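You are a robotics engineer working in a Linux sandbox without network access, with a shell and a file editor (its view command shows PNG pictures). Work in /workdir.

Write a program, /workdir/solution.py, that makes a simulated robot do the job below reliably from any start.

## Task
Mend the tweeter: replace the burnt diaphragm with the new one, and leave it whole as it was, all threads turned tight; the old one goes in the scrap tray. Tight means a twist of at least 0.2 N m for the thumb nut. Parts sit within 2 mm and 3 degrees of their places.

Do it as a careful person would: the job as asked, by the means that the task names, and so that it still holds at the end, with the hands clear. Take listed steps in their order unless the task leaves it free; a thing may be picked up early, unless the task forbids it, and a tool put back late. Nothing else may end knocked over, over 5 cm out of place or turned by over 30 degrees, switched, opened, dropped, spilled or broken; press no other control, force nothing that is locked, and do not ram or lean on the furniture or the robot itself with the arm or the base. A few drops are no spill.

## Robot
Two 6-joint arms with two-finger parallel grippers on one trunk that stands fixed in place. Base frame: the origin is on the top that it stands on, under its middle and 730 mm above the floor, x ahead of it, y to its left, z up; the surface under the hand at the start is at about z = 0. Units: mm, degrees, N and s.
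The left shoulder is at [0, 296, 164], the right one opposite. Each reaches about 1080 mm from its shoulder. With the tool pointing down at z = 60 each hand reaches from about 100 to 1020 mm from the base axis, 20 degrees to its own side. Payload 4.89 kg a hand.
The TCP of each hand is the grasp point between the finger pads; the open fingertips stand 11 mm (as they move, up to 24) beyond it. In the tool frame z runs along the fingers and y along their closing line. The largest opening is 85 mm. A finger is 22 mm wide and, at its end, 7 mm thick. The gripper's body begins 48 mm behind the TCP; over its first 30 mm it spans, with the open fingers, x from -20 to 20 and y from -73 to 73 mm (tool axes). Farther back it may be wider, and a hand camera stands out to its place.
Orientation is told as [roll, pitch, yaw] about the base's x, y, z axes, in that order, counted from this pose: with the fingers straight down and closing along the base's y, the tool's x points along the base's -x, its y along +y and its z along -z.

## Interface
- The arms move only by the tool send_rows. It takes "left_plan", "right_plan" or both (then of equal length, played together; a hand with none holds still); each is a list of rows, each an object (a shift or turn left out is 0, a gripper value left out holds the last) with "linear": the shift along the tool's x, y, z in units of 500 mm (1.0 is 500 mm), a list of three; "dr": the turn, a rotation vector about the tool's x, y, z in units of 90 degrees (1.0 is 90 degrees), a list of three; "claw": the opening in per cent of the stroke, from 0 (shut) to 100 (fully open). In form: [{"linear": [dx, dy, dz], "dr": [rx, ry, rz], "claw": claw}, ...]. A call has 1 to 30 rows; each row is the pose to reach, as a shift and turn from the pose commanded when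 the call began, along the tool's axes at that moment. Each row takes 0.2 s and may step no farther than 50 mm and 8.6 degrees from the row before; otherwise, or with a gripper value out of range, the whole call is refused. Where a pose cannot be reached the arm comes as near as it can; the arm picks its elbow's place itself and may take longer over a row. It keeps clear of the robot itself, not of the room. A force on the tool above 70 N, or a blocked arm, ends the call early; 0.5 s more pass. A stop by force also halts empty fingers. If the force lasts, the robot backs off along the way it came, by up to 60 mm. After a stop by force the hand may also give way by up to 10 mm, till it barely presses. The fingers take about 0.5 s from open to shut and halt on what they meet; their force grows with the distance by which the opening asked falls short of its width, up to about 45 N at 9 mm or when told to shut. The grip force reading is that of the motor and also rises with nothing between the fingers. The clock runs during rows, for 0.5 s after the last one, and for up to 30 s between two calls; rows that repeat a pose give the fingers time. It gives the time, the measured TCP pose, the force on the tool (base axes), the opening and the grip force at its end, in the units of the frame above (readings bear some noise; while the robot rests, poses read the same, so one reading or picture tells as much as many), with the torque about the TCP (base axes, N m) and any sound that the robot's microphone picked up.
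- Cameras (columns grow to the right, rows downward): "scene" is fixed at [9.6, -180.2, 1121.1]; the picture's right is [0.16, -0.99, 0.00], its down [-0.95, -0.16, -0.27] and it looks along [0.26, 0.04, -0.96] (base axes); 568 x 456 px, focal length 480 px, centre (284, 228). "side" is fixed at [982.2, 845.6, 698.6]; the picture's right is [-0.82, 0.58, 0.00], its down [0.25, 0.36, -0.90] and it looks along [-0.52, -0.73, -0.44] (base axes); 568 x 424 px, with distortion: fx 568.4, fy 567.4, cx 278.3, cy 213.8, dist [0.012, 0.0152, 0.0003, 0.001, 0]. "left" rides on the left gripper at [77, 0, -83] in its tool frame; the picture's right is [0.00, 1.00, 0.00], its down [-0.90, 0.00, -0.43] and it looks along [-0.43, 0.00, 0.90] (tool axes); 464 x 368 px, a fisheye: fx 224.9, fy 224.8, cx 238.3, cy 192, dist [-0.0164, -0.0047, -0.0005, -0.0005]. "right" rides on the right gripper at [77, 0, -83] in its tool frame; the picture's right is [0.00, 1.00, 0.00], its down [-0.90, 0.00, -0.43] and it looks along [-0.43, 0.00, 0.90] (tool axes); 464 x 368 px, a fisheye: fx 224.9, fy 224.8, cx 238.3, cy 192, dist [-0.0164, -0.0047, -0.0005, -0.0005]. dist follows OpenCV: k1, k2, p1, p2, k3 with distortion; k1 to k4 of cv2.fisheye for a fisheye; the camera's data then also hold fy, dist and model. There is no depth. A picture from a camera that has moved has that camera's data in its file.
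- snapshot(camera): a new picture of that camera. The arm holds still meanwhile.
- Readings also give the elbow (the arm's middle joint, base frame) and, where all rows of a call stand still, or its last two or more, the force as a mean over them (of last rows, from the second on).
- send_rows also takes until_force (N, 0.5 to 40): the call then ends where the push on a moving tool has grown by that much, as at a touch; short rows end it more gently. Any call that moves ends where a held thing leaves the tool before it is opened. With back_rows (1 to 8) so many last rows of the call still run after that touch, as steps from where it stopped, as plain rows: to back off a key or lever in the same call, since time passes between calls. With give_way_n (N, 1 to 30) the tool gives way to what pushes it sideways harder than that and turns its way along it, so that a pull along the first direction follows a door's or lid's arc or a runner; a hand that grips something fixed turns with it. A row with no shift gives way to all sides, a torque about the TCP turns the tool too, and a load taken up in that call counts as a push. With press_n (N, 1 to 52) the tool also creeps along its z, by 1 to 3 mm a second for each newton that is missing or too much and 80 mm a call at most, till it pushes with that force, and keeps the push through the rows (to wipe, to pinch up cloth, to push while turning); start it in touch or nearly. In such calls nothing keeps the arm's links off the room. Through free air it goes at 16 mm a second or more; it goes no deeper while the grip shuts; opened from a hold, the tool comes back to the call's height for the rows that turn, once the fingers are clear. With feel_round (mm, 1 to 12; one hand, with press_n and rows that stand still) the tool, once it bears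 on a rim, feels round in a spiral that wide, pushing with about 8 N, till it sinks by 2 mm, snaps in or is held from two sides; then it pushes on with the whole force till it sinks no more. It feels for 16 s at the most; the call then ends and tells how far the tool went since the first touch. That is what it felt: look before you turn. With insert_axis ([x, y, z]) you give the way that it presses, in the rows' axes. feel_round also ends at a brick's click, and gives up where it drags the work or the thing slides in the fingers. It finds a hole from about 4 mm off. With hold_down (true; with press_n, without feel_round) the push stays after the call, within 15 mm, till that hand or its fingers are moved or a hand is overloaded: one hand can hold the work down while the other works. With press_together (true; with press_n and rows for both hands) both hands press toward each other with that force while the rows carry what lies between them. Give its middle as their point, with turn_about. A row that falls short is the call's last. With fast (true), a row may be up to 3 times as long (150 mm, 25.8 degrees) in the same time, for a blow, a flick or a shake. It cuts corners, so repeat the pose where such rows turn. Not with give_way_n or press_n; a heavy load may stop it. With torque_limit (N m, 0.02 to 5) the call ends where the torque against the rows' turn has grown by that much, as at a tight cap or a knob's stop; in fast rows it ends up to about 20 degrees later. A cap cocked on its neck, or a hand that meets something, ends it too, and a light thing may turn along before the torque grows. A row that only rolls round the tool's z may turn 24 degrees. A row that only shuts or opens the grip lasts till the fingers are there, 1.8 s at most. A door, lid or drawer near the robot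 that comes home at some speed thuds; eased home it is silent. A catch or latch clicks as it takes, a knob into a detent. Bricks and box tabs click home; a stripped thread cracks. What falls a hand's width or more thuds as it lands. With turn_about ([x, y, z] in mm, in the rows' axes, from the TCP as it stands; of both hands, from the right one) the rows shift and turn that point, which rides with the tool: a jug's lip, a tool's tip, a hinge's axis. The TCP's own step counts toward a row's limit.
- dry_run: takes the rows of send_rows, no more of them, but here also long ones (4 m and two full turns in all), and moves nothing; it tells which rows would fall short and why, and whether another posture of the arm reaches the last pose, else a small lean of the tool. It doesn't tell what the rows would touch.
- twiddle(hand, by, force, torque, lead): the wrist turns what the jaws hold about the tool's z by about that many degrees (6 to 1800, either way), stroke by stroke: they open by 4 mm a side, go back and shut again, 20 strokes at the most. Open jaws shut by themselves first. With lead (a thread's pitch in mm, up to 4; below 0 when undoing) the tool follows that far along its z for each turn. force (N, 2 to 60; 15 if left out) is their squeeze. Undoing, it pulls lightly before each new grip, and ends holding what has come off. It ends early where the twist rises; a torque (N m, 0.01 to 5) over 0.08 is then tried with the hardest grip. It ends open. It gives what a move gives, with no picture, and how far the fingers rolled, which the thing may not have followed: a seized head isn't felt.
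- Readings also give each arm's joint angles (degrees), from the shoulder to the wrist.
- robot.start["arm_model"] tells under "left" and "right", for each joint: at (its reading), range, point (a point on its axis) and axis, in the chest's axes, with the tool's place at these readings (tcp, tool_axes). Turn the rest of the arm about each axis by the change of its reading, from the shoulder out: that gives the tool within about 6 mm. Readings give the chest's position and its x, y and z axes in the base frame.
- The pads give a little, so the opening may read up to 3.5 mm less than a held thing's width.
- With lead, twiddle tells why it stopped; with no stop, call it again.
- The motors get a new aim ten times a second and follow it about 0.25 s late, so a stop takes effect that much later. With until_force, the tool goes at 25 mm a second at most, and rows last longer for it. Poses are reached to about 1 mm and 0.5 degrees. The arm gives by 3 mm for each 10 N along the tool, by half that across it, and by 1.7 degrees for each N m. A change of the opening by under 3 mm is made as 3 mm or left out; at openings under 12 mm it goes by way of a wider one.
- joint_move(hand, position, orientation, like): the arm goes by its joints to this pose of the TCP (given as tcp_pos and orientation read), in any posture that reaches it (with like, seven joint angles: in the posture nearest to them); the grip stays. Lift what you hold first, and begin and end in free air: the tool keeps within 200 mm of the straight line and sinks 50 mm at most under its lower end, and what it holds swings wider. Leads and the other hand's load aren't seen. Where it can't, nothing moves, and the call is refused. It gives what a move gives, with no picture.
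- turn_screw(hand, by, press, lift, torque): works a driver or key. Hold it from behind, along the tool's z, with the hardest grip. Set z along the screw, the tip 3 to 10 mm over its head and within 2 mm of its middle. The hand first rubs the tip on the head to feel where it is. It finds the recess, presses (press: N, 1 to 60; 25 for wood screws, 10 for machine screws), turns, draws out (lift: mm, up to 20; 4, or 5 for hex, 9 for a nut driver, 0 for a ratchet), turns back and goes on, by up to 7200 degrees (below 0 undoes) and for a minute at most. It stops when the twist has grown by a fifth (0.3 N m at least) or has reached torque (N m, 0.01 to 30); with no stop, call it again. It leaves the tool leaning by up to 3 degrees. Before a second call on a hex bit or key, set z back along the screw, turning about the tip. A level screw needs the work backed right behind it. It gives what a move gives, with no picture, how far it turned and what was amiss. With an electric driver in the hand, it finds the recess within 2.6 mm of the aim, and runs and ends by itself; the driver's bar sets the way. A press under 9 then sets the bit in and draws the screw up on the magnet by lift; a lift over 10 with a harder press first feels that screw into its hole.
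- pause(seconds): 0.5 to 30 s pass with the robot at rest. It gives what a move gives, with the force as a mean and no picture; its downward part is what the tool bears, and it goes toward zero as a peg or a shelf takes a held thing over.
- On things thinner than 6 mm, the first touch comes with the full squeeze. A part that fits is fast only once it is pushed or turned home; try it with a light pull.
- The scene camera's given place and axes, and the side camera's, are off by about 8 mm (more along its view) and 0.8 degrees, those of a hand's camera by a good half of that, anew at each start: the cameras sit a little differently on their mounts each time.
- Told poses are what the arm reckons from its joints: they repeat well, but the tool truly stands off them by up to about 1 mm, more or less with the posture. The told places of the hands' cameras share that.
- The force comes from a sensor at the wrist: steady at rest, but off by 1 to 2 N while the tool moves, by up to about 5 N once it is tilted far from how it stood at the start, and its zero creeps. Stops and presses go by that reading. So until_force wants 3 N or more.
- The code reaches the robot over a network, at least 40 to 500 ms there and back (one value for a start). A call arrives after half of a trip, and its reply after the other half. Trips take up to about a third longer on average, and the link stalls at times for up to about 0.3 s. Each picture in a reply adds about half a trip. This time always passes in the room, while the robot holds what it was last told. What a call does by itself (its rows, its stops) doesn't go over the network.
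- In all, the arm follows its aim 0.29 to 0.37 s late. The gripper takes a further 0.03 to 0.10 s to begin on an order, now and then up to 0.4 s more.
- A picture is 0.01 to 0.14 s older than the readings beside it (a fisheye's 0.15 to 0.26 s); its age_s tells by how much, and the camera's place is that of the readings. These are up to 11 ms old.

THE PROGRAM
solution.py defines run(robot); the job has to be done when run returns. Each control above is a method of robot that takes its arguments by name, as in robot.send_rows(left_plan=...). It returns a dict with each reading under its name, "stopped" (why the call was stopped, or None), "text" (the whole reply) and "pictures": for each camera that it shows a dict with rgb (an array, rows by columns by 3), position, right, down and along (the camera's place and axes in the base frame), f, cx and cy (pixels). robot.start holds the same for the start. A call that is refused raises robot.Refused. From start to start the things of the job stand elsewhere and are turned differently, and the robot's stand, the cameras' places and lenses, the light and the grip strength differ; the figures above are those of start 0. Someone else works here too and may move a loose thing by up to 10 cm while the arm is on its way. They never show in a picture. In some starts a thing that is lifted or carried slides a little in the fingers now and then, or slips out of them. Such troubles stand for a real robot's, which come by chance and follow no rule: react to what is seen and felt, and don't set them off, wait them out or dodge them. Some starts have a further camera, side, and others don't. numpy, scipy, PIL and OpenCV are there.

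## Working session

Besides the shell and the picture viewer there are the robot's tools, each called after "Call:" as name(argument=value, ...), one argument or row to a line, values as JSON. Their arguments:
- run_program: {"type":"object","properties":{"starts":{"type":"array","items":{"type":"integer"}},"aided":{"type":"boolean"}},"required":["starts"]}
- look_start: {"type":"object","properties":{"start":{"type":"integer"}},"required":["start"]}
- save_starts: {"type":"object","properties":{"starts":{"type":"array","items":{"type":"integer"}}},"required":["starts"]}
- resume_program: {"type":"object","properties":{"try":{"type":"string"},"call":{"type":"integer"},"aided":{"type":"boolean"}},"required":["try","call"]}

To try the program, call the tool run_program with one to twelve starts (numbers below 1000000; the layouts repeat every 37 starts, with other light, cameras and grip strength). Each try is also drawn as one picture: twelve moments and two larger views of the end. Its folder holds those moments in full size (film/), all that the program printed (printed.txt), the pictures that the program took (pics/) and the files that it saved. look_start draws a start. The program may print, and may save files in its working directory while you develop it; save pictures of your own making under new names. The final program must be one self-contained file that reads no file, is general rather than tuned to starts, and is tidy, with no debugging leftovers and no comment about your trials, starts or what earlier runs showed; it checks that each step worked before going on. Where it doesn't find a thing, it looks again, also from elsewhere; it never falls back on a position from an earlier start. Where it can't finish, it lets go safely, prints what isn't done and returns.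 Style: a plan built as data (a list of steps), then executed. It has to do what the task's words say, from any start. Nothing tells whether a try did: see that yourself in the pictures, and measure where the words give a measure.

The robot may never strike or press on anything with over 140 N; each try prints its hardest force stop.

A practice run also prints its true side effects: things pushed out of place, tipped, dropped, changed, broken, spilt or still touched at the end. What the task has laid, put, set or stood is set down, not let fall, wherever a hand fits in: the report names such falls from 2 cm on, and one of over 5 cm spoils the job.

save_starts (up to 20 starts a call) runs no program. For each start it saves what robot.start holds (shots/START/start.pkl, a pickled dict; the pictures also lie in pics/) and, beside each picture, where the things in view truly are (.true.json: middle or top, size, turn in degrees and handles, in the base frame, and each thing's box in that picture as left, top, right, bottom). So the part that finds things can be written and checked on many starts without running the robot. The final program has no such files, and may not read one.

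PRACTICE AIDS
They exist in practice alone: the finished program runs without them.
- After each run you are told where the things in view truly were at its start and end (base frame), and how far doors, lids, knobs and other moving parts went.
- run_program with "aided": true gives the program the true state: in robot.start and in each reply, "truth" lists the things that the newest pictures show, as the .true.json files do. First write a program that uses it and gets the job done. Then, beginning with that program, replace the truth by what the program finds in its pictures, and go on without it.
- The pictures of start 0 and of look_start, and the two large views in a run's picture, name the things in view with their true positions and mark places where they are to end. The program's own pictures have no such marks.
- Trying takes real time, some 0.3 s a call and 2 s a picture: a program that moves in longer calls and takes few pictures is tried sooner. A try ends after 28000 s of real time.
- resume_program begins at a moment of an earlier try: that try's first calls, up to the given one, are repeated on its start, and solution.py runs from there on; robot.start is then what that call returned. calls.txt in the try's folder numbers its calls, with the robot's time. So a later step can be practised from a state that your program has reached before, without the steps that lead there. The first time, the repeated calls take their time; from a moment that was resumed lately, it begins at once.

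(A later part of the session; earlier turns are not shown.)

```bash
cd /workdir; sed -n 470,505p src/main.py
```

```text
    # Finding things

    def snapshot(self):
        picture = self.robot.snapshot(camera="right")["pictures"]["right"]
        return View(picture, self.mount, self.gains)

    def look_at(self, xy, z=TRAVEL_HEIGHT):
        """A picture from straight above, or from a little aside if the cover would block it."""
        aside = (35, 0) if self.held is self.cover else (0, 0)
        self.hand.travel(xy + self.beside + aside, z, 0)
        return self.snapshot()

    def candidates(self, thing, taken):
        """Places where a thing seems to be, from one high vantage point after another."""
        for point in VANTAGE_POINTS:
            view = self.look_at(np.array(point), SURVEY_HEIGHT)
            yield thing.look.find(view, BENCH_MIDDLE, BENCH_REACH, thing.base, taken)

    def locate(self, thing):
        """Measure a thing from straight above, searching the bench if need be; returns that view."""
        taken = [nut.xy for nut in self.nuts if nut is not thing and not nut.fitted and nut is not self.held]
        for guess in chain([thing.xy], self.candidates(thing, taken)):
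            for _ in range(3):
                if guess is None:
                    break
                view = self.look_at(guess)
                found = thing.look.find(view, guess, 50, thing.base, taken)
                if found is not None and distance(found, guess) < 6:
                    thing.xy = found
                    return view
                guess = found
        raise Trouble(f"the {thing.name} can't be found")

    def locate_tweeter(self):
        """Measure the tweeter by the part that lies on top."""
```

View /workdir/v/m1.png

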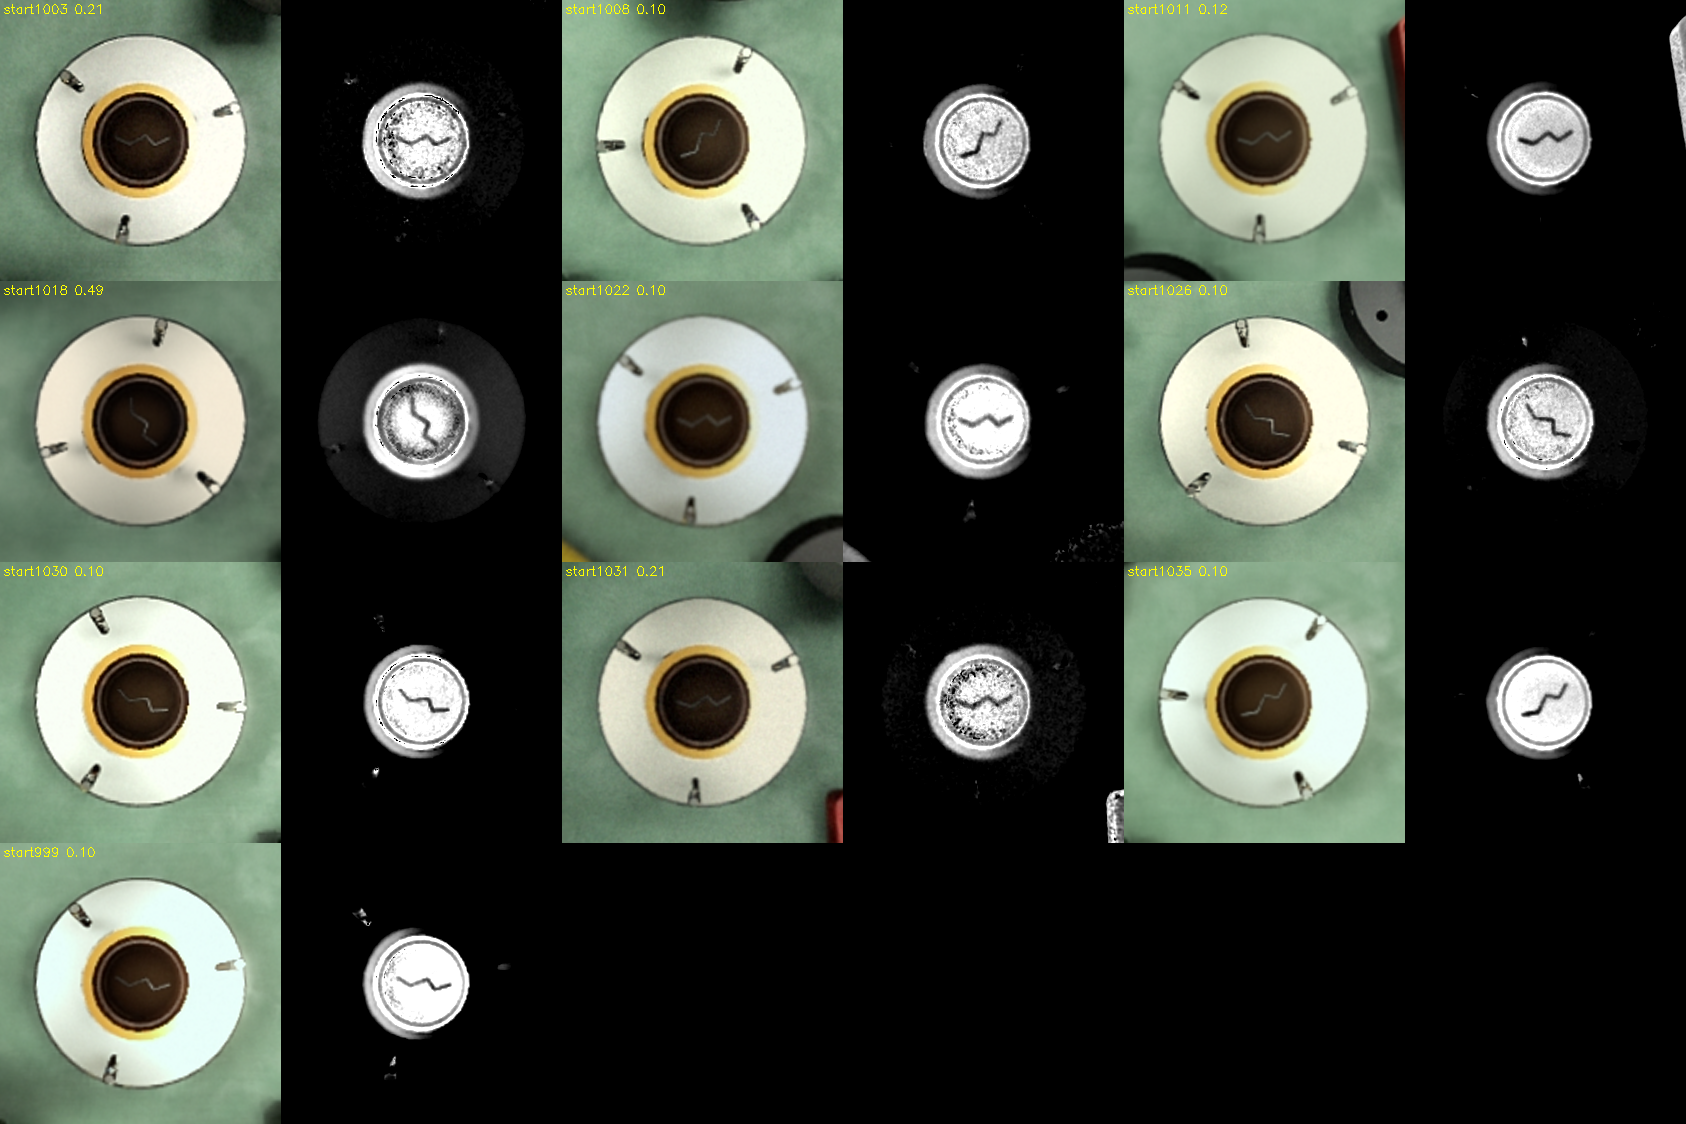

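```bash
cd /workdir; grep -n "=====" runs/016_start1018/log.txt | cut -c1-150; awk '/===== remove cover/{f=1} /===== refit nut 1/{f=0} f' runs/016_start1018/log.txt | grep -v "truth" | cut -c1-190 | sed 's/  */ /g' | head -150
```

```text
1:   0    0.0     0  ===== swing_left_arm_aside middle None studs None
2:   3   10.5    21  ===== survey middle None studs None
20:  17   27.4    64  ===== calibrate middle None studs None
45:  48   56.6   132  ===== remove nut 1 middle [ 195.14 -229.82] studs 47.555748412238984
101: 105  168.2   432  ===== remove nut 2 middle [ 195.08 -229.76] studs 47.555748412238984
157: 162  279.8   712  ===== remove nut 3 middle [ 195.3  -229.78] studs 47.555748412238984
262: 266  443.0  1114  ===== remove cover middle [ 195.56 -230.33] studs 47.555748412238984
290: 293  478.9  1189  ===== remove ring middle [ 195.47 -230.94] studs 47.555748412238984
306: 303  492.7  1215  ===== let_go middle [ 195.47 -230.94] studs 47.555748412238984
309: 304  494.3  1217  ===== remove ring middle [ 195.47 -230.94] studs 47.555748412238984
325: 314  509.4  1243  ===== let_go middle [ 195.47 -230.94] studs 47.555748412238984
328: 315  511.1  1245  ===== remove ring middle [ 195.47 -230.94] studs 47.555748412238984
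344: 325  525.9  1267  ===== let_go middle [ 195.47 -230.94] studs 47.555748412238984
347: 326  527.3  1269  ===== remove ring middle [ 195.47 -230.94] studs 47.555748412238984
375: 353  565.8  1338  ===== scrap burnt diaphragm middle [ 195.35 -231.15] studs 47.555748412238984
402: 384  608.5  1408  ===== refit new diaphragm middle [ 195.21 -231.43] studs 47.555748412238984
441: 431  676.6  1520  ===== refit ring middle [ 195.2  -231.36] studs 47.555748412238984
472: 464  723.9  1605  ===== refit cover middle [ 194.77 -231.72] studs 47.555748412238984
509: 508  791.1  1724  ===== refit nut 1 middle [ 196.02 -231.27] studs 47.555748412238984
630: 659 1031.5  2252  ===== refit nut 2 middle [ 195.87 -231.15] studs 47.555748412238984
720: 765 1211.4  2657  ===== refit nut 3 middle [ 196.28 -230.31] studs 47.555748412238984
838: 880 1387.1  3096  ===== check_tight nut 1 middle [ 196.58 -230.55] studs 47.555748412238984
862: 905 1419.1  3167  ===== check_tight nut 2 middle [ 196.48 -230.91] studs 47.555748412238984
887: 931 1453.0  3251  ===== check_tight nut 3 middle [ 196.91 -230.96] studs 47.555748412238984
915: 959 1487.2  3337  ===== withdraw middle [ 197.36 -231.42] studs 47.555748412238984
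 266 443.0 1114 ===== remove cover middle [ 195.56 -230.33] studs 47.555748412238984
 266 443.0 1114 locate_tweeter()
 266 443.0 1114 locate(cover)
 268 445.1 1119 find light 5.6 base 48 score 0.96 [ 195.47 -230.94] [-0.09 -0.61]
 269 445.1 1119 between_studs() -> -12.44 P[276.0, -233.4, 168.7] O[0.1, -0.2, 0.0] F[-0.4, 0.5, 0.5] T[-0.05, -0.04, 0.03] w35.6 gf0
 269 445.1 1119 reach_for(cover, -12.44)
 270 446.7 1121 grip(59) -> None P[276.1, -233.3, 168.7] O[0.1, -0.2, 0.0] F[-0.25, 0.42, 0.5] T[-0.08, 0.01, 0.02] w59.6 gf0
 275 454.0 1134 settle([ 195.47 -230.94], 127.00, -12.44) -> None P[195.5, -231.1, 126.9] O[0.1, 0.2, -12.7] F[-0.3, 0.4, 0.8] T[-0.05, -0.04, 0.02] w59.6 gf0
 276 454.0 1136 find light 5.6 base 48 score 0.85 [ 195.7 -231.16] [ 0.23 -0.22]
 277 456.8 1140 lower(105, 3, 5) -> False P[196.2, -230.9, 104.7] O[0.2, 0.2, -12.7] F[-0.3, 0.1, 0.7] T[0.0, -0.05, 0.05] w59.6 gf0
 278 457.9 1143 grip(36.00) -> None P[196.0, -230.9, 105.0] O[0.1, -0.3, -12.7] F[-0.39, 0.09, 1.32] T[0.04, -0.05, 0.03] w45.5 gf31
 278 457.9 1143 underside [ 0.81 0. 57. ]
 281 461.9 1154 lift(cover) -> None P[195.8, -231.1, 169.5] O[-0.4, -0.2, -12.7] F[-0.2, -0.2, -1.5] T[0.04, -0.02, 0.02] w45.5 gf31
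 282 461.9 1155 park(cover)
 282 461.9 1155 free_spot(cover) -> [212. -12.] P[195.8, -231.1, 169.5] O[-0.4, -0.2, -12.7] F[-0.2, -0.2, -1.5] T[0.04, -0.02, 0.02] w45.5 gf31
 284 464.5 1162 set_down(cover, [212. -12.], 0)
 287 470.9 1177 lower(62.00, 3, 4) -> False P[212.8, -11.6, 62.8] O[-0.2, -0.1, 0.1] F[-0.2, 0.2, -0.6] T[-0.02, -0.05, 0.03] w45.5 gf31
 288 473.2 1181 ! stopped in row 8 (right hand): the force on the tool changed by as much as was asked; the commanded pose now lies on the row's line, as far along as the tool got
 288 473.2 1181 lower(51.00, 1, 3) -> True P[212.4, -11.9, 57.3] O[0.0, 0.4, 0.1] F[-0.2, 0.2, -1.3] T[-0.02, -0.04, 0.03] w45.5 gf31
 289 474.4 1183 grip(58) -> None P[212.5, -11.9, 57.4] O[0.0, 0.4, 0.1] F[-0.27, 0.17, 0.17] T[0.01, -0.04, 0.02] w57.5 gf0
 290 476.0 1184 locate(cover)
 293 478.9 1189 find light 5.6 base 0 score 0.95 [212.16 -12.47] [ 0.96 -0.56]
 293 478.9 1189 ===== remove ring middle [ 195.47 -230.94] studs 47.555748412238984
 293 478.9 1189 locate_tweeter()
 293 478.9 1189 locate(ring)
 295 481.4 1193 find orange 22.5 base 60 score 0.49 None None
 297 483.8 1198 find orange 22.5 base 60 score 0.38 None None
 299 486.0 1203 find orange 22.5 base 60 score 0.31 None None
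 301 489.1 1208 find orange 22.5 base 60 score 0.46 None None
 303 492.7 1215 find orange 22.5 base 60 score 0.35 None None
 303 492.7 1215 TROUBLE in locate the ring can't be found P[332.5, 217.4, 330.6] O[0.0, 0.1, 0.1] F[-0.5, -0.1, 0.1] T[0.03, -0.11, 0.03] w57.5 gf0
 303 492.7 1215 TROUBLE in locate_tweeter the ring can't be found P[332.5, 217.4, 330.6] O[0.0, 0.1, 0.1] F[-0.5, -0.1, 0.1] T[0.03, -0.11, 0.03] w57.5 gf0
 303 492.7 1215 FAILED the ring can't be found
 303 492.7 1215 ===== let_go middle [ 195.47 -230.94] studs 47.555748412238984
 303 492.7 1215 let_go()
 304 494.3 1217 grip(69.50) -> None P[332.7, 217.0, 330.6] O[0.1, 0.1, 0.1] F[-0.32, -0.09, 0.06] T[0.01, -0.07, 0.02] w69.7 gf0
 304 494.3 1217 ===== remove ring middle [ 195.47 -230.94] studs 47.555748412238984
 304 494.3 1217 locate_tweeter()
 304 494.3 1217 locate(ring)
 306 497.9 1224 find orange 22.5 base 60 score 0.50 None None
 308 500.3 1229 find orange 22.5 base 60 score 0.35 None None
 310 502.5 1233 find orange 22.5 base 60 score 0.34 None None
 312 505.7 1237 find orange 22.5 base 60 score 0.47 None None
 314 509.4 1243 find orange 22.5 base 60 score 0.33 None None
 314 509.4 1243 TROUBLE in locate the ring can't be found P[331.7, 217.4, 329.9] O[0.0, 0.0, -0.4] F[-0.6, -0.1, 0.1] T[0.02, -0.09, 0.03] w69.7 gf0
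 314 509.4 1243 TROUBLE in locate_tweeter the ring can't be found P[331.7, 217.4, 329.9] O[0.0, 0.0, -0.4] F[-0.6, -0.1, 0.1] T[0.02, -0.09, 0.03] w69.7 gf0
 314 509.4 1243 FAILED the ring can't be found
 314 509.4 1243 ===== let_go middle [ 195.47 -230.94] studs 47.555748412238984
 314 509.4 1243 let_go()
 315 511.1 1245 grip(81.70) -> None P[331.9, 217.1, 329.9] O[0.0, 0.0, -0.4] F[-0.49, -0.08, 0.1] T[0.01, -0.07, 0.01] w81.7 gf0
 315 511.1 1245 ===== remove ring middle [ 195.47 -230.94] studs 47.555748412238984
 315 511.1 1245 locate_tweeter()
 315 511.1 1245 locate(ring)
 317 514.6 1250 find orange 22.5 base 60 score 0.48 None None
 319 517.0 1254 find orange 22.5 base 60 score 0.36 None None
 321 519.2 1257 find orange 22.5 base 60 score 0.34 None None
 323 522.3 1262 find orange 22.5 base 60 score 0.45 None None
 325 525.9 1267 find orange 22.5 base 60 score 0.31 None None
 325 525.9 1267 TROUBLE in locate the ring can't be found P[331.5, 216.6, 328.6] O[-0.3, -0.1, 0.0] F[-0.7, 0.1, 0.7] T[0.0, -0.11, 0.04] w81.7 gf0
 325 525.9 1267 TROUBLE in locate_tweeter the ring can't be found P[331.5, 216.6, 328.6] O[-0.3, -0.1, 0.0] F[-0.7, 0.1, 0.7] T[0.0, -0.11, 0.04] w81.7 gf0
 325 525.9 1267 FAILED the ring can't be found
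 325 525.9 1267 ===== let_go middle [ 195.47 -230.94] studs 47.555748412238984
 325 525.9 1267 let_go()
 326 527.3 1269 grip(85.00) -> None P[331.9, 216.5, 328.5] O[-0.3, -0.1, 0.0] F[-0.55, -0.09, 0.2] T[0.01, -0.08, 0.02] w85.1 gf0
 326 527.3 1269 ===== remove ring middle [ 195.47 -230.94] studs 47.555748412238984
 326 527.3 1269 locate_tweeter()
 326 527.3 1269 locate(ring)
 328 531.0 1276 find orange 22.5 base 60 score 0.52 [ 195.35 -231.15] [-0.12 -0.21]
 329 531.0 1276 between_studs() -> -12.44 P[275.2, -232.5, 169.0] O[0.2, -0.3, 0.0] F[-0.2, 0.8, 0.3] T[-0.12, -0.03, 0.01] w85.1 gf0
 329 531.0 1276 reach_for(ring, -12.44)
 330 532.6 1277 grip(71) -> None P[275.3, -232.4, 169.1] O[0.1, -0.3, 0.0] F[-0.35, 0.71, 0.12] T[-0.11, -0.04, 0.02] w71.3 gf0
 335 540.1 1287 settle([ 195.35 -231.15], 104.00, -12.44) -> None P[195.2, -231.2, 103.5] O[0.4, -0.2, -12.2] F[-0.6, 0.1, 0.8] T[-0.01, -0.08, 0.03] w71.3 gf0
 336 540.1 1288 find orange 22.5 base 60 score 0.69 [ 194.91 -230.58] [-0.44 0.57]
 337 542.9 1291 lower(82, 3, 5) -> False P[195.5, -231.2, 82.0] O[-0.2, -0.1, -12.2] F[-0.3, 0.0, 0.8] T[0.01, -0.04, 0.04] w71.3 gf0
 338 544.0 1294 grip(48.00) -> None P[195.6, -231.2, 82.3] O[-0.1, 0.3, -12.2] F[-0.1, 0.13, 1.3] T[0.02, -0.05, 0.03] w57.3 gf31
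 338 544.0 1294 underside [ 0.14 0. 22.3 ]
 341 548.2 1303 lift(ring) -> None P[195.0, -230.7, 170.2] O[-0.1, -0.2, -12.1] F[-0.2, 0.2, -0.1] T[-0.01, -0.04, 0.03] w57.3 gf30
 342 548.2 1304 park(ring)
 342 548.2 1304 free_spot(ring) -> [348. -76.] P[195.0, -230.7, 170.2] O[-0.1, -0.2, -12.1] F[-0.2, 0.2, -0.1] T[-0.01, -0.04, 0.03] w57.3 gf30
 344 550.8 1310 set_down(ring, [348. -76.], 0)
 347 557.5 1324 lower(27.30, 3, 4) -> False P[348.7, -76.1, 27.2] O[0.1, 0.2, -0.2] F[-0.1, 0.7, 0.3] T[-0.08, -0.03, 0.02] w57.3 gf30
 348 559.7 1329 ! stopped in row 8 (right hand): the force on the tool changed by as much as was asked; the commanded pose now lies on the row's line, as far along as the tool got
 348 559.7 1329 lower(16.30, 1, 3) -> True P[348.7, -76.0, 22.6] O[0.1, 0.2, -0.2] F[-0.3, 0.3, 1.4] T[-0.02, -0.05, 0.03] w57.3 gf30
 349 560.9 1331 grip(70) -> None P[348.6, -76.0, 22.6] O[0.0, -0.3, -0.2] F[-0.47, 0.32, 0.77] T[0.03, -0.1, 0.03] w70.4 gf0
 350 562.4 1333 locate(ring)
 353 565.8 1338 find orange 22.5 base 0 score 0.87 [348.29 -76.75] [-0.19 -0.79]
 353 565.8 1338 ===== scrap burnt diaphragm middle [ 195.35 -231.15] studs 47.555748412238984
 353 565.8 1338 locate_tweeter()
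 353 565.8 1338 locate(burnt diaphragm)
 355 568.2 1342 find dark 29 base 48 score 0.82 [ 195.21 -231.43] [-0.13 -0.28]
 356 568.2 1342 between_studs() -> -12.44 P[275.8, -233.9, 170.0] O[0.1, 0.0, -0.1] F[-0.5, 0.7, 0.7] T[-0.08, -0.07, 0.01] w70.4 gf0
 356 568.2 1342 reach_for(burnt diaphragm, -12.44)
 357 569.5 1343 grip(71) -> None P[276.0, -233.9, 170.1] O[0.1, 0.1, -0.1] F[-0.42, 0.65, 0.7] T[-0.07, -0.06, 0.02] w70.4 gf0
 364 580.3 1357 settle([ 195.21 -231.43], 101.00, -12.44) -> None P[195.5, -232.4, 100.7] O[-0.4, -0.1, -12.4] F[-0.8, 0.5, 0.6] T[-0.05, -0.11, 0.03] w70.4 gf0
 365 580.3 1358 find dark 29 base 48 score 0.84 [ 191.83 -230.85] [-3.39 0.58]
 366 583.5 1362 lower(73, 3, 5) -> False P[195.6, -232.3, 73.2] O[0.2, 0.3, -12.9] F[-0.3, 0.3, 1.0] T[-0.03, -0.06, 0.04] w70.4 gf0
 367 584.7 1364 grip(48.00) -> None P[196.1, -231.3, 73.7] O[0.4, 0.3, -12.8] F[0.46, 2.67, 1.66] T[0.07, 0.03, 0.05] w58.0 gf31
 367 584.7 1364 underside [ 0.7 0. 25.7]
 370 588.8 1372 lift(burnt diaphragm) -> None P[196.1, -231.8, 169.6] O[-0.1, -0.2, -12.8] F[-0.6, 0.5, 0.1] T[-0.06, -0.09, 0.0] w58.0 gf31
 371 588.8 1373 locate(scrap tray)
 375 593.6 1383 set_down(burnt diaphragm, [204.92 174.79], 4.00)
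 378 600.3 1395 lower(34.70, 3, 4) -> False P[205.3, 174.7, 34.7] O[0.1, -0.1, 0.1] F[-0.6, 0.6, 0.6] T[-0.06, -0.1, 0.03] w58.0 gf30
 379 602.3 1399 ! stopped in row 7 (right hand): the force on the tool changed by as much as was asked; the commanded pose now lies on the row's line, as far along as the tool got
 379 602.3 1399 lower(23.70, 1, 3) -> True P[205.6, 175.2, 30.7] O[-0.3, 0.1, 0.1] F[0.1, 0.8, 1.2] T[-0.06, -0.01, 0.03] w58.0 gf31
 380 603.5 1401 grip(70) -> None P[205.6, 175.2, 30.7] O[-0.3, 0.1, 0.1] F[-0.06, 0.51, 0.9] T[-0.08, 0.02, 0.05] w70.4 gf0
 381 605.3 1403 locate(scrap tray)
 384 608.5 1408 ===== refit new diaphragm middle [ 195.21 -231.43] studs 47.555748412238984
 384 608.5 1408 locate(new diaphragm)
 386 610.7 1411 find blue 20 base 4.0 score 0.92 [398.16 160.02] [-0.95 6.59]
 388 612.1 1413 find blue 20 base 4.0 score 0.91 [398.02 160.07] [-0.14 0.04]
 388 612.1 1413 reach_for(new diaphragm, 0)
 389 613.3 1414 grip(71) -> None P[478.4, 157.0, 170.2] O[0.0, -0.1, 0.1] F[-0.11, 0.33, 0.82] T[-0.05, -0.03, 0.02] w70.4 gf0
 396 624.3 1428 settle([398.02 160.07], 57.00, 0) -> None P[398.0, 159.8, 56.4] O[0.0, -0.1, 0.1] F[-0.2, 0.8, 0.6] T[-0.11, -0.04, 0.04] w70.4 gf0
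 397 624.3 1429 find blue 20 base 4.0 score 0.82 [397.78 160.11] [-0.25 0.05]
 398 627.5 1433 lower(29.00, 3, 5) -> False P[398.3, 160.3, 29.3] O[0.0, -0.1, 0.1] F[-0.7, 0.4, 0.9] T[-0.06, -0.12, 0.03] w70.4 gf0
 399 628.7 1434 grip(48.00) -> None P[398.3, 160.3, 29.6] O[0.0, -0.1, 0.1] F[-0.35, 0.34, 1.68] T[-0.12, -0.07, 0.03] w58.0 gf31
 399 628.7 1434 underside [ 0.32 0. 25.6 ]
 402 633.4 1443 lift(new diaphragm) -> None P[398.4, 159.6, 170.3] O[0.0, -0.1, 0.1] F[-0.5, 0.2, 0.0] T[-0.01, -0.08, 0.02] w58.0 gf31
 403 633.4 1443 locate_tweeter()
 403 633.4 1443 locate(magnet)
 405 636.8 1450 find dark 18 base 48 score 0.79 [ 195.42 -230.86] [0.2 0.57]
 406 636.8 1450 between_studs() -> -12.44 P[274.6, -232.8, 169.6] O[0.0, 0.0, -0.4] F[0.0, 0.5, 0.4] T[-0.05, -0.02, 0.03] w58.0 gf30
 406 636.8 1450 insert(new diaphragm, [ 195.42 -230.86], -12.44, 48)
 410 643.6 1462 settle([ 195.42 -230.86], 86.60, -12.44, [ 0.32 0. 25.6 ]) -> None P[195.9, -231.1, 87.1] O[0.2, 0.3, -12.7] F[-0.6, 0.1, 0.5] T[0.0, -0.08, 0.04] w58.0 gf30
 411 646.9 1467 ! stopped in row 14 (right hand): the force on the tool changed by as much as was asked; the commanded pose now lies on the row's line, as far along as the tool got
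 411 646.9 1467 lower(70.60, 1, 3) -> True P[196.1, -230.8, 75.6] O[-0.4, -0.1, -12.7] F[-0.5, 0.7, 0.9] T[-0.08, -0.04, 0.03] w58.0 gf30
 417 656.1 1484 settle([ 196.12 -230.86], 79.60, -12.44, [ 0.32 0. 25.6 ]) -> None P[197.2, -230.5, 79.6] O[0.1, -0.2, -12.7] F[-0.8, 0.3, 0.6] T[-0.05, -0.11, 0.03] w58.0 gf30
 418 657.9 1487 ! stopped in row 6 (right hand): the force on the tool changed by as much as was asked; the commanded pose now lies on the row's line, as far along as the tool got
 418 657.9 1487 lower(70.60, 1, 3) -> True P[196.8, -230.4, 75.6] O[0.1, -0.2, -12.7] F[-0.3, -0.2, 0.9] T[0.03, -0.03, 0.03] w58.0 gf30
 424 667.1 1504 settle([ 195.77 -230.26], 79.60, -12.44, [ 0.32 0. 25.6 ]) -> None P[195.4, -230.9, 79.6] O[0.1, -0.2, -12.7] F[-0.2, 0.2, 0.7] T[-0.03, -0.04, 0.04] w58.0 gf31
 425 669.6 1509 ! stopped in row 9 (right hand): the force on the tool changed by as much as was asked; the commanded pose now lies on the row's line, as far along as the tool got
 425 669.6 1509 lower(70.60, 1, 3) -> True P[195.6, -231.0, 73.3] O[0.2, 0.3, -12.2] F[-0.4, 0.6, 1.4] T[-0.06, -0.09, 0.04] w58.0 gf31
 426 670.8 1511 ! stopped in row 3 (right hand): the force on the tool changed by as much as was asked; the commanded pose now lies on the row's line, as far along as the tool got
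 426 670.8 1511 lower(70.60, 0.70, 3) -> True P[195.6, -231.0, 73.2] O[0.0, 0.2, -12.2] F[-0.2, 0.2, 1.0] T[0.0, -0.06, 0.05] w58.0 gf30
 427 672.0 1513 grip(70) -> None P[195.6, -231.0, 73.2] O[0.0, 0.2, -12.2] F[-0.42, 0.13, 0.79] T[0.01, -0.11, 0.05] w70.4 gf0
 428 673.7 1515 locate_tweeter()
 428 673.7 1515 locate(new diaphragm)
 431 676.6 1520 find blue 20 base 48 score 0.89 [ 195.2 -231.36] [-0.22 -0.49]
 431 676.6 1520 ===== refit ring middle [ 195.2 -231.36] studs 47.555748412238984
 431 676.6 1520 locate(ring)
 433 679.0 1524 find orange 22.5 base 0 score 0.85 [348.38 -76.93] [ 0.09 -0.18]
 433 679.0 1524 reach_for(ring, 0)
 434 680.3 1525 grip(71) -> None P[428.9, -79.1, 169.4] O[-0.1, 0.1, 0.2] F[-0.35, 0.17, 1.09] T[-0.03, -0.06, 0.05] w70.4 gf0
 440 689.7 1537 settle([348.38 -76.93], 44.00, 0) -> None P[348.5, -76.9, 43.8] O[0.2, 0.0, 0.2] F[-0.5, 0.7, 0.8] T[-0.1, -0.06, 0.03] w70.4 gf0
 441 689.7 1538 find orange 22.5 base 0 score 0.89 [348.27 -77.14] [-0.11 -0.21]
 442 692.5 1541 lower(22, 3, 5) -> False P[348.4, -76.9, 21.7] O[-0.4, -0.3, 0.2] F[-0.5, 0.4, 1.1] T[-0.03, -0.08, 0.04] w70.4 gf0
 443 694.2 1544 grip(48.00) -> None P[348.4, -76.9, 21.7] O[-0.4, -0.3, 0.2] F[-0.66, 0.26, 1.29] T[-0.02, -0.07, 0.03] w57.3 gf37
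 443 694.2 1544 underside [ 0.14 0. 21.7 ]
 446 699.2 1555 lift(ring) -> None P[348.6, -76.6, 170.0] O[-0.2, 0.1, 0.2] F[-0.9, 0.4, 0.3] T[-0.06, -0.14, 0.02] w57.3 gf38
 447 699.2 1557 locate_tweeter()
```

```bash
cd /workdir; cat > dev/lg.sh <<'E'
#!/bin/sh
# usage: lg.sh run from to  (line numbers)
sed -n "$2,$3p" runs/$1/log.txt | grep -v "truth" | sed 's/  */ /g; s/; the commanded pose now.*//; s/(right hand): the force on the tool changed by as much as was asked/touch/; s/, /,/g; s/-> None //; s/^ *[0-9]* \([0-9]*\)\.[0-9] [0-9]*/\1/' | cut -c1-170
E
chmod +x dev/lg.sh; dev/lg.sh 016_start1018 455 545 | grep -v "^[0-9]* grip" ; echo ......;  dev/lg.sh 016_start1018 612 665 | grep -v "^[0-9]* grip"
```

```text
699 locate_tweeter()
699 locate(new diaphragm)
701 find blue 20 base 48 score 0.90 [ 195.06 -231.33] [-0.13 0.02]
701 between_studs() -> -12.44 P[276.2,-233.4,169.2] O[0.2,-0.1,0.2] F[-0.5,0.6,0.9] T[-0.07,-0.05,0.03] w57.3 gf37
701 insert(ring,[ 195.06 -231.33],-12.44,60)
712 settle([ 195.06 -231.33],95.20,-12.44,[ 0.14 0. 21.7 ]) P[194.6,-231.2,94.6] O[-0.3,-0.1,-12.7] F[-0.6,0.3,0.8] T[-0.03,-0.09,0.04] w57.3 gf38
716 ! stopped in row 16 touch
716 lower(78.70,1,3) -> True P[194.9,-231.2,81.9] O[0.3,0.3,-12.7] F[-0.7,0.5,1.8] T[-0.05,-0.15,0.03] w57.3 gf38
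718 ! stopped in row 4 touch
718 lower(78.70,0.70,3) -> True P[194.8,-231.2,81.6] O[-0.3,-0.2,-12.7] F[-0.5,0.3,1.6] T[-0.01,-0.13,0.04] w57.3 gf37
720 locate_tweeter()
720 locate(ring)
723 find orange 22.5 base 60 score 0.82 [ 194.77 -231.72] [-0.29 -0.38]
723 ===== refit cover middle [ 194.77 -231.72] studs 47.555748412238984
723 locate(cover)
726 find light 5.6 base 0 score 0.96 [211.96 -12.51] [-0.19 -0.05]
726 hole_direction 61.13
726 reach_for(cover,0)
738 settle([211.96 -12.51],79.00,0) P[211.8,-12.0,79.0] O[0.1,-0.1,-0.2] F[-1.0,0.2,0.9] T[-0.03,-0.14,0.05] w59.1 gf0
738 find light 5.6 base 0 score 0.77 [211.89 -12.02] [-0.07 0.5 ]
741 lower(57,3,5) -> False P[211.8,-12.2,57.0] O[0.1,-0.1,-0.2] F[-0.7,0.4,1.0] T[-0.04,-0.1,0.04] w59.1 gf0
742 underside [-0.46 0. 57.1 ]
746 lift(cover) P[211.6,-12.5,169.9] O[0.1,-0.1,-0.2] F[-0.6,0.8,-1.2] T[-0.09,-0.08,0.02] w45.3 gf32
746 locate_tweeter()
746 locate(ring)
749 find orange 22.5 base 60 score 0.85 [ 195.34 -231.75] [ 0.57 -0.03]
749 insert(cover,[ 195.34 -231.75],-13.77,48)
760 settle([ 195.34 -231.75],131.10,-13.77,[-0.46 0. 57.1 ]) P[194.8,-232.1,130.7] O[0.0,0.3,-13.8] F[-0.8,0.1,-1.3] T[0.0,-0.11,0.04] w45.3 gf32
763 ! stopped in row 13 touch
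763 lower(102.10,1,3) -> True P[194.9,-232.4,121.2] O[-0.1,-0.2,-13.8] F[-1.1,0.1,-0.4] T[-0.02,-0.16,0.03] w45.3 gf32
766 settle([ 196.04 -231.75],124.20,-13.77,[-0.46 0. 57.1 ]) P[195.5,-231.6,123.8] O[0.0,-0.2,-13.8] F[-1.0,-0.1,-1.1] T[0.03,-0.15,0.04] w45.3 gf32
768 ! stopped in row 6 touch
768 lower(102.10,1,3) -> True P[195.3,-231.3,120.5] O[-0.1,-0.2,-13.8] F[-0.4,0.6,-1.0] T[-0.08,-0.06,0.04] w45.3 gf32
777 settle([ 195.69 -231.14],124.10,-13.77,[-0.46 0. 57.1 ]) P[195.2,-230.6,124.0] O[0.0,0.2,-13.7] F[-1.3,0.5,-0.7] T[-0.07,-0.19,0.04] w45.3 gf32
783 ! stopped in row 2 touch
783 lower(102.10,1,3) -> True P[195.5,-230.6,105.4] O[0.2,-0.1,-13.7] F[-1.0,0.2,0.1] T[-0.02,-0.09,0.03] w45.3 gf31
785 ! stopped in row 4 touch
785 lower(102.10,0.70,3) -> True P[195.5,-230.8,105.7] O[-0.3,0.0,-13.7] F[-1.3,0.5,-0.7] T[-0.04,-0.15,0.03] w45.3 gf32
788 locate_tweeter()
788 locate(cover)
791 find light 5.6 base 48 score 0.95 [ 196.02 -231.27] [0.68 0.48]
791 ===== refit nut 1 middle [ 196.02 -231.27] studs 47.555748412238984
791 locate(nut 1)
793 find not_mat 12.5 base 0 score 0.99 [237.02 -92.19] [ 0.07 -0.05]
793 reach_for(nut 1,0)
805 settle([237.02 -92.19],64.00,0) P[236.6,-92.2,63.9] O[0.4,-0.2,0.0] F[-1.1,0.3,0.5] T[-0.03,-0.17,0.02] w38.9 gf0
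805 find not_mat 12.5 base 0 score 0.96 [237.15 -92.12] [0.13 0.07]
808 lower(44,3,5) -> False P[236.6,-92.8,44.1] O[0.1,0.5,0.0] F[-0.7,0.3,1.0] T[-0.03,-0.1,0.04] w38.9 gf0
809 underside [-0.81 0. 44.3 ]
813 lift(nut 1) P[236.2,-92.2,170.1] O[-0.1,0.0,0.0] F[-0.7,0.2,-0.1] T[0.0,-0.11,0.02] w25.5 gf33
813 locate_tweeter()
813 locate(cover)
815 find light 5.6 base 48 score 0.97 [ 195.87 -231.15] [-0.15 0.12]
817 screw_on(nut 1)
817 dry right hand would fall short: row 27 (row 27: joint 6 at its end (1 is at the shoulder); short by 1.0 mm and 28.0 degrees; another posture of the arm reaches the l
817 free_yaws([226.92 -197.21 123]) -> [-140.80 163.70] P[308.0,-199.2,170.2] O[0.3,-0.2,0.0] F[-0.8,0.1,-0.1] T[-0.01,-0.12,0.04] w25.5 gf33
818 rest() P[307.9,-199.3,170.2] O[0.3,-0.2,0.0] F[-0.9,0.0,-0.22] T[0.0,-0.11,0.05] w25.5 gf33
818 insert(nut 1,[ 226.92 -197.21],163.70,85.00)
831 settle([ 226.92 -197.21],143.30,163.70,[-0.81 0. 44.3 ]) P[227.7,-197.4,143.0] O[0.0,-0.2,163.9] F[-1.0,0.3,0.1] T[-0.03,-0.13,0.04] w25.5 gf33
834 ! stopped in row 13 touch
834 lower(126.30,1,3) -> True P[227.9,-196.8,132.9] O[0.1,0.3,163.4] F[-0.3,0.3,0.7] T[-0.03,-0.06,0.06] w25.5 gf33
843 settle([ 227.62 -197.21],136.30,163.70,[-0.81 0. 44.3 ]) P[228.7,-197.5,135.9] O[0.0,-0.2,163.4] F[-1.0,0.2,0.3] T[-0.01,-0.15,0.04] w25.5 gf33
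845 ! stopped in row 6 touch
845 lower(126.30,1,3) -> True P[228.5,-197.5,133.0] O[0.0,-0.2,163.4] F[-0.6,0.3,0.8] T[-0.04,-0.11,0.03] w25.5 gf33
854 settle([ 227.27 -196.6 ],136.30,163.70,[-0.81 0. 44.3 ]) P[227.3,-197.0,136.4] O[0.1,0.3,163.3] F[-1.0,0.2,0.0] T[-0.03,-0.14,0.03] w25.5 gf33
856 ! stopped in row 6 touch
856 lower(126.30,1,3) -> True P[227.8,-197.2,133.2] O[0.0,-0.2,163.3] F[-0.7,0.3,0.6] T[-0.03,-0.12,0.04] w25.5 gf33
861 settle([ 226.57 -196.6 ],136.30,163.70,[-0.81 0. 44.3 ]) P[227.4,-197.0,136.1] O[0.0,-0.2,163.8] F[-0.9,0.4,-0.2] T[-0.04,-0.12,0.03] w25.5 gf33
863 ! stopped in row 7 touch
863 lower(126.30,1,3) -> True P[227.3,-197.3,133.2] O[0.0,0.3,163.8] F[-1.0,0.4,0.7] T[-0.04,-0.15,0.04] w25.5 gf33
......
1012 roll(160.00,123.90) -> False P[227.0,-195.9,123.9] O[-0.1,-0.5,159.8] F[-0.9,0.0,1.3] T[-0.09,-0.07,0.2] w26.0 gf31
1013 roll(157.80,123.90) -> False P[227.0,-195.9,123.9] O[-0.1,-0.5,157.9] F[-0.9,0.7,0.6] T[-0.13,-0.2,0.19] w26.0 gf31
1014 roll(155.90,123.90) -> False P[227.0,-195.9,123.9] O[-0.1,-0.5,156.0] F[-1.5,0.5,1.8] T[-0.03,-0.21,0.21] w26.0 gf30
1015 roll(154.00,123.90) -> False P[226.9,-196.0,123.9] O[-0.1,-0.4,153.9] F[-1.6,0.5,2.1] T[-0.13,-0.12,0.25] w26.0 gf31
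1016 roll(151.90,123.90) -> False P[226.9,-196.0,123.9] O[-0.1,-0.5,152.1] F[-1.4,0.4,1.2] T[-0.09,-0.24,0.21] w26.0 gf30
1017 roll(150.10,123.90) -> False P[226.9,-196.0,123.9] O[-0.1,-0.4,150.0] F[-1.3,0.9,0.9] T[-0.16,-0.15,0.22] w25.5 gf30
1018 roll(148.00,123.90) -> False P[226.9,-196.0,123.8] O[-0.1,-0.4,148.0] F[-1.2,0.4,1.1] T[-0.08,-0.24,0.19] w25.5 gf30
1019 roll(146.00,123.80) -> False P[226.9,-196.0,123.8] O[-0.1,-0.3,146.0] F[-1.2,0.5,0.6] T[-0.11,-0.23,0.24] w25.5 gf30
1020 roll(144.00,123.80) -> False P[226.8,-195.9,123.8] O[0.0,-0.2,144.0] F[-1.3,-0.1,1.1] T[0.0,-0.22,0.24] w25.5 gf30
1021 roll(142.00,123.80) -> False P[226.8,-195.9,123.8] O[-0.1,-0.2,142.1] F[-0.2,0.9,0.8] T[-0.09,-0.09,0.3] w25.5 gf37
1022 roll(140.10,123.80) -> False P[226.7,-195.9,123.8] O[0.0,-0.2,140.1] F[-0.4,0.7,0.7] T[-0.14,-0.1,0.34] w25.5 gf38
1023 roll(138.10,123.80) -> False P[226.8,-196.0,123.8] O[0.0,-0.5,138.3] F[-0.4,0.1,0.3] T[-0.06,-0.08,0.32] w25.5 gf37
1024 roll(136.30,123.80) -> False P[226.8,-196.0,123.8] O[0.0,-0.5,136.2] F[-0.7,0.2,0.2] T[0.01,-0.17,0.31] w25.5 gf38
1025 roll(134.20,123.80) -> False P[226.8,-196.0,123.8] O[0.0,-0.5,134.1] F[0.6,1.3,0.8] T[-0.2,-0.01,0.31] w25.5 gf37
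1026 roll(132.10,123.80) -> False P[226.8,-196.0,123.7] O[0.1,-0.5,132.0] F[0.7,0.7,0.9] T[-0.13,0.03,0.35] w25.5 gf37
1027 roll(130.00,123.70) -> False P[226.8,-196.0,123.7] O[0.1,-0.5,130.3] F[1.2,0.9,0.4] T[-0.17,0.02,0.33] w25.5 gf37
1028 roll(128.30,123.70) -> False P[226.8,-196.0,123.6] O[0.1,-0.5,128.2] F[0.9,0.9,0.7] T[-0.16,0.02,0.45] w25.5 gf37
1031 ===== refit nut 2 middle [ 195.87 -231.15] studs 47.555748412238984
1031 locate(nut 2)
1035 find not_mat 12.5 base 0 score 0.98 [ 288.68 -120.65] [-0.04 -0.01]
1035 reach_for(nut 2,0)
1048 settle([ 288.68 -120.65],64.00,0) P[288.4,-120.2,63.3] O[-0.4,-0.2,0.1] F[-1.4,1.0,0.6] T[-0.14,-0.2,0.04] w39.1 gf0
1048 find not_mat 12.5 base 0 score 0.97 [ 288.79 -120.5 ] [0.11 0.15]
1051 lower(44,3,5) -> False P[288.0,-120.4,44.8] O[0.4,0.1,0.1] F[-0.9,1.1,0.8] T[-0.14,-0.13,0.04] w39.1 gf0
1052 underside [-0.85 0. 44.8 ]
1056 lift(nut 2) P[287.7,-120.7,169.9] O[0.4,0.1,0.1] F[-1.0,1.0,-0.3] T[-0.11,-0.13,0.02] w25.5 gf31
1056 locate_tweeter()
1056 locate(cover)
1058 find light 5.6 base 48 score 0.96 [ 196.28 -230.31] [0.41 0.85]
1058 nut_direction 48.39
1060 screw_on(nut 2)
1060 dry right hand would fall short: row 27 (row 27: joint 6 at its end (1 is at the shoulder); short by 2.0 mm and 31.0 degrees; another posture of the arm reaches the 
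1060 free_yaws([151.36 -220.40 123]) -> [-140.60 163.90] P[232.8,-223.5,170.7] O[-0.1,0.3,0.1] F[-0.6,0.9,-0.3] T[-0.11,-0.09,0.03] w25.5 gf31
1061 rest() P[232.8,-223.4,170.5] O[-0.1,0.3,0.1] F[-0.74,0.9,0.13] T[-0.11,-0.12,0.03] w25.5 gf30
1061 insert(nut 2,[ 151.36 -220.4 ],163.90,85.00)
1077 settle([ 151.36 -220.4 ],143.80,163.90,[-0.85 0. 44.8 ]) P[152.2,-220.3,143.3] O[0.3,0.4,164.1] F[-1.0,0.8,0.3] T[-0.11,-0.15,0.04] w25.5 gf31
1080 ! stopped in row 13 touch
1080 lower(126.80,1,3) -> True P[151.9,-220.3,133.2] O[-0.2,-0.1,164.1] F[-1.2,0.9,1.3] T[-0.12,-0.12,0.04] w25.5 gf31
1089 settle([ 152.06 -220.4 ],136.80,163.90,[-0.85 0. 44.8 ]) P[152.9,-221.0,136.7] O[0.2,0.3,163.7] F[-1.3,0.5,0.0] T[-0.06,-0.18,0.04] w25.5 gf31
1091 ! stopped in row 6 touch
1091 lower(126.80,1,3) -> True P[153.1,-220.9,133.8] O[0.2,-0.2,163.7] F[-0.7,0.8,1.0] T[-0.1,-0.14,0.05] w25.5 gf31
1100 settle([ 151.71 -219.79],136.80,163.90,[-0.85 0. 44.8 ]) P[152.8,-220.8,136.7] O[0.2,-0.2,163.7] F[-1.1,0.7,0.3] T[-0.11,-0.16,0.03] w25.5 gf30
1101 ! stopped in row 5 touch
1101 lower(126.80,1,3) -> True P[152.7,-220.6,133.9] O[-0.2,0.3,163.7] F[-1.1,0.9,1.0] T[-0.14,-0.16,0.03] w25.5 gf30
1110 settle([ 151.01 -219.79],136.90,163.90,[-0.85 0. 44.8 ]) P[152.5,-220.2,137.2] O[0.2,-0.1,164.1] F[-1.2,0.9,0.1] T[-0.12,-0.17,0.03] w25.5 gf30
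```

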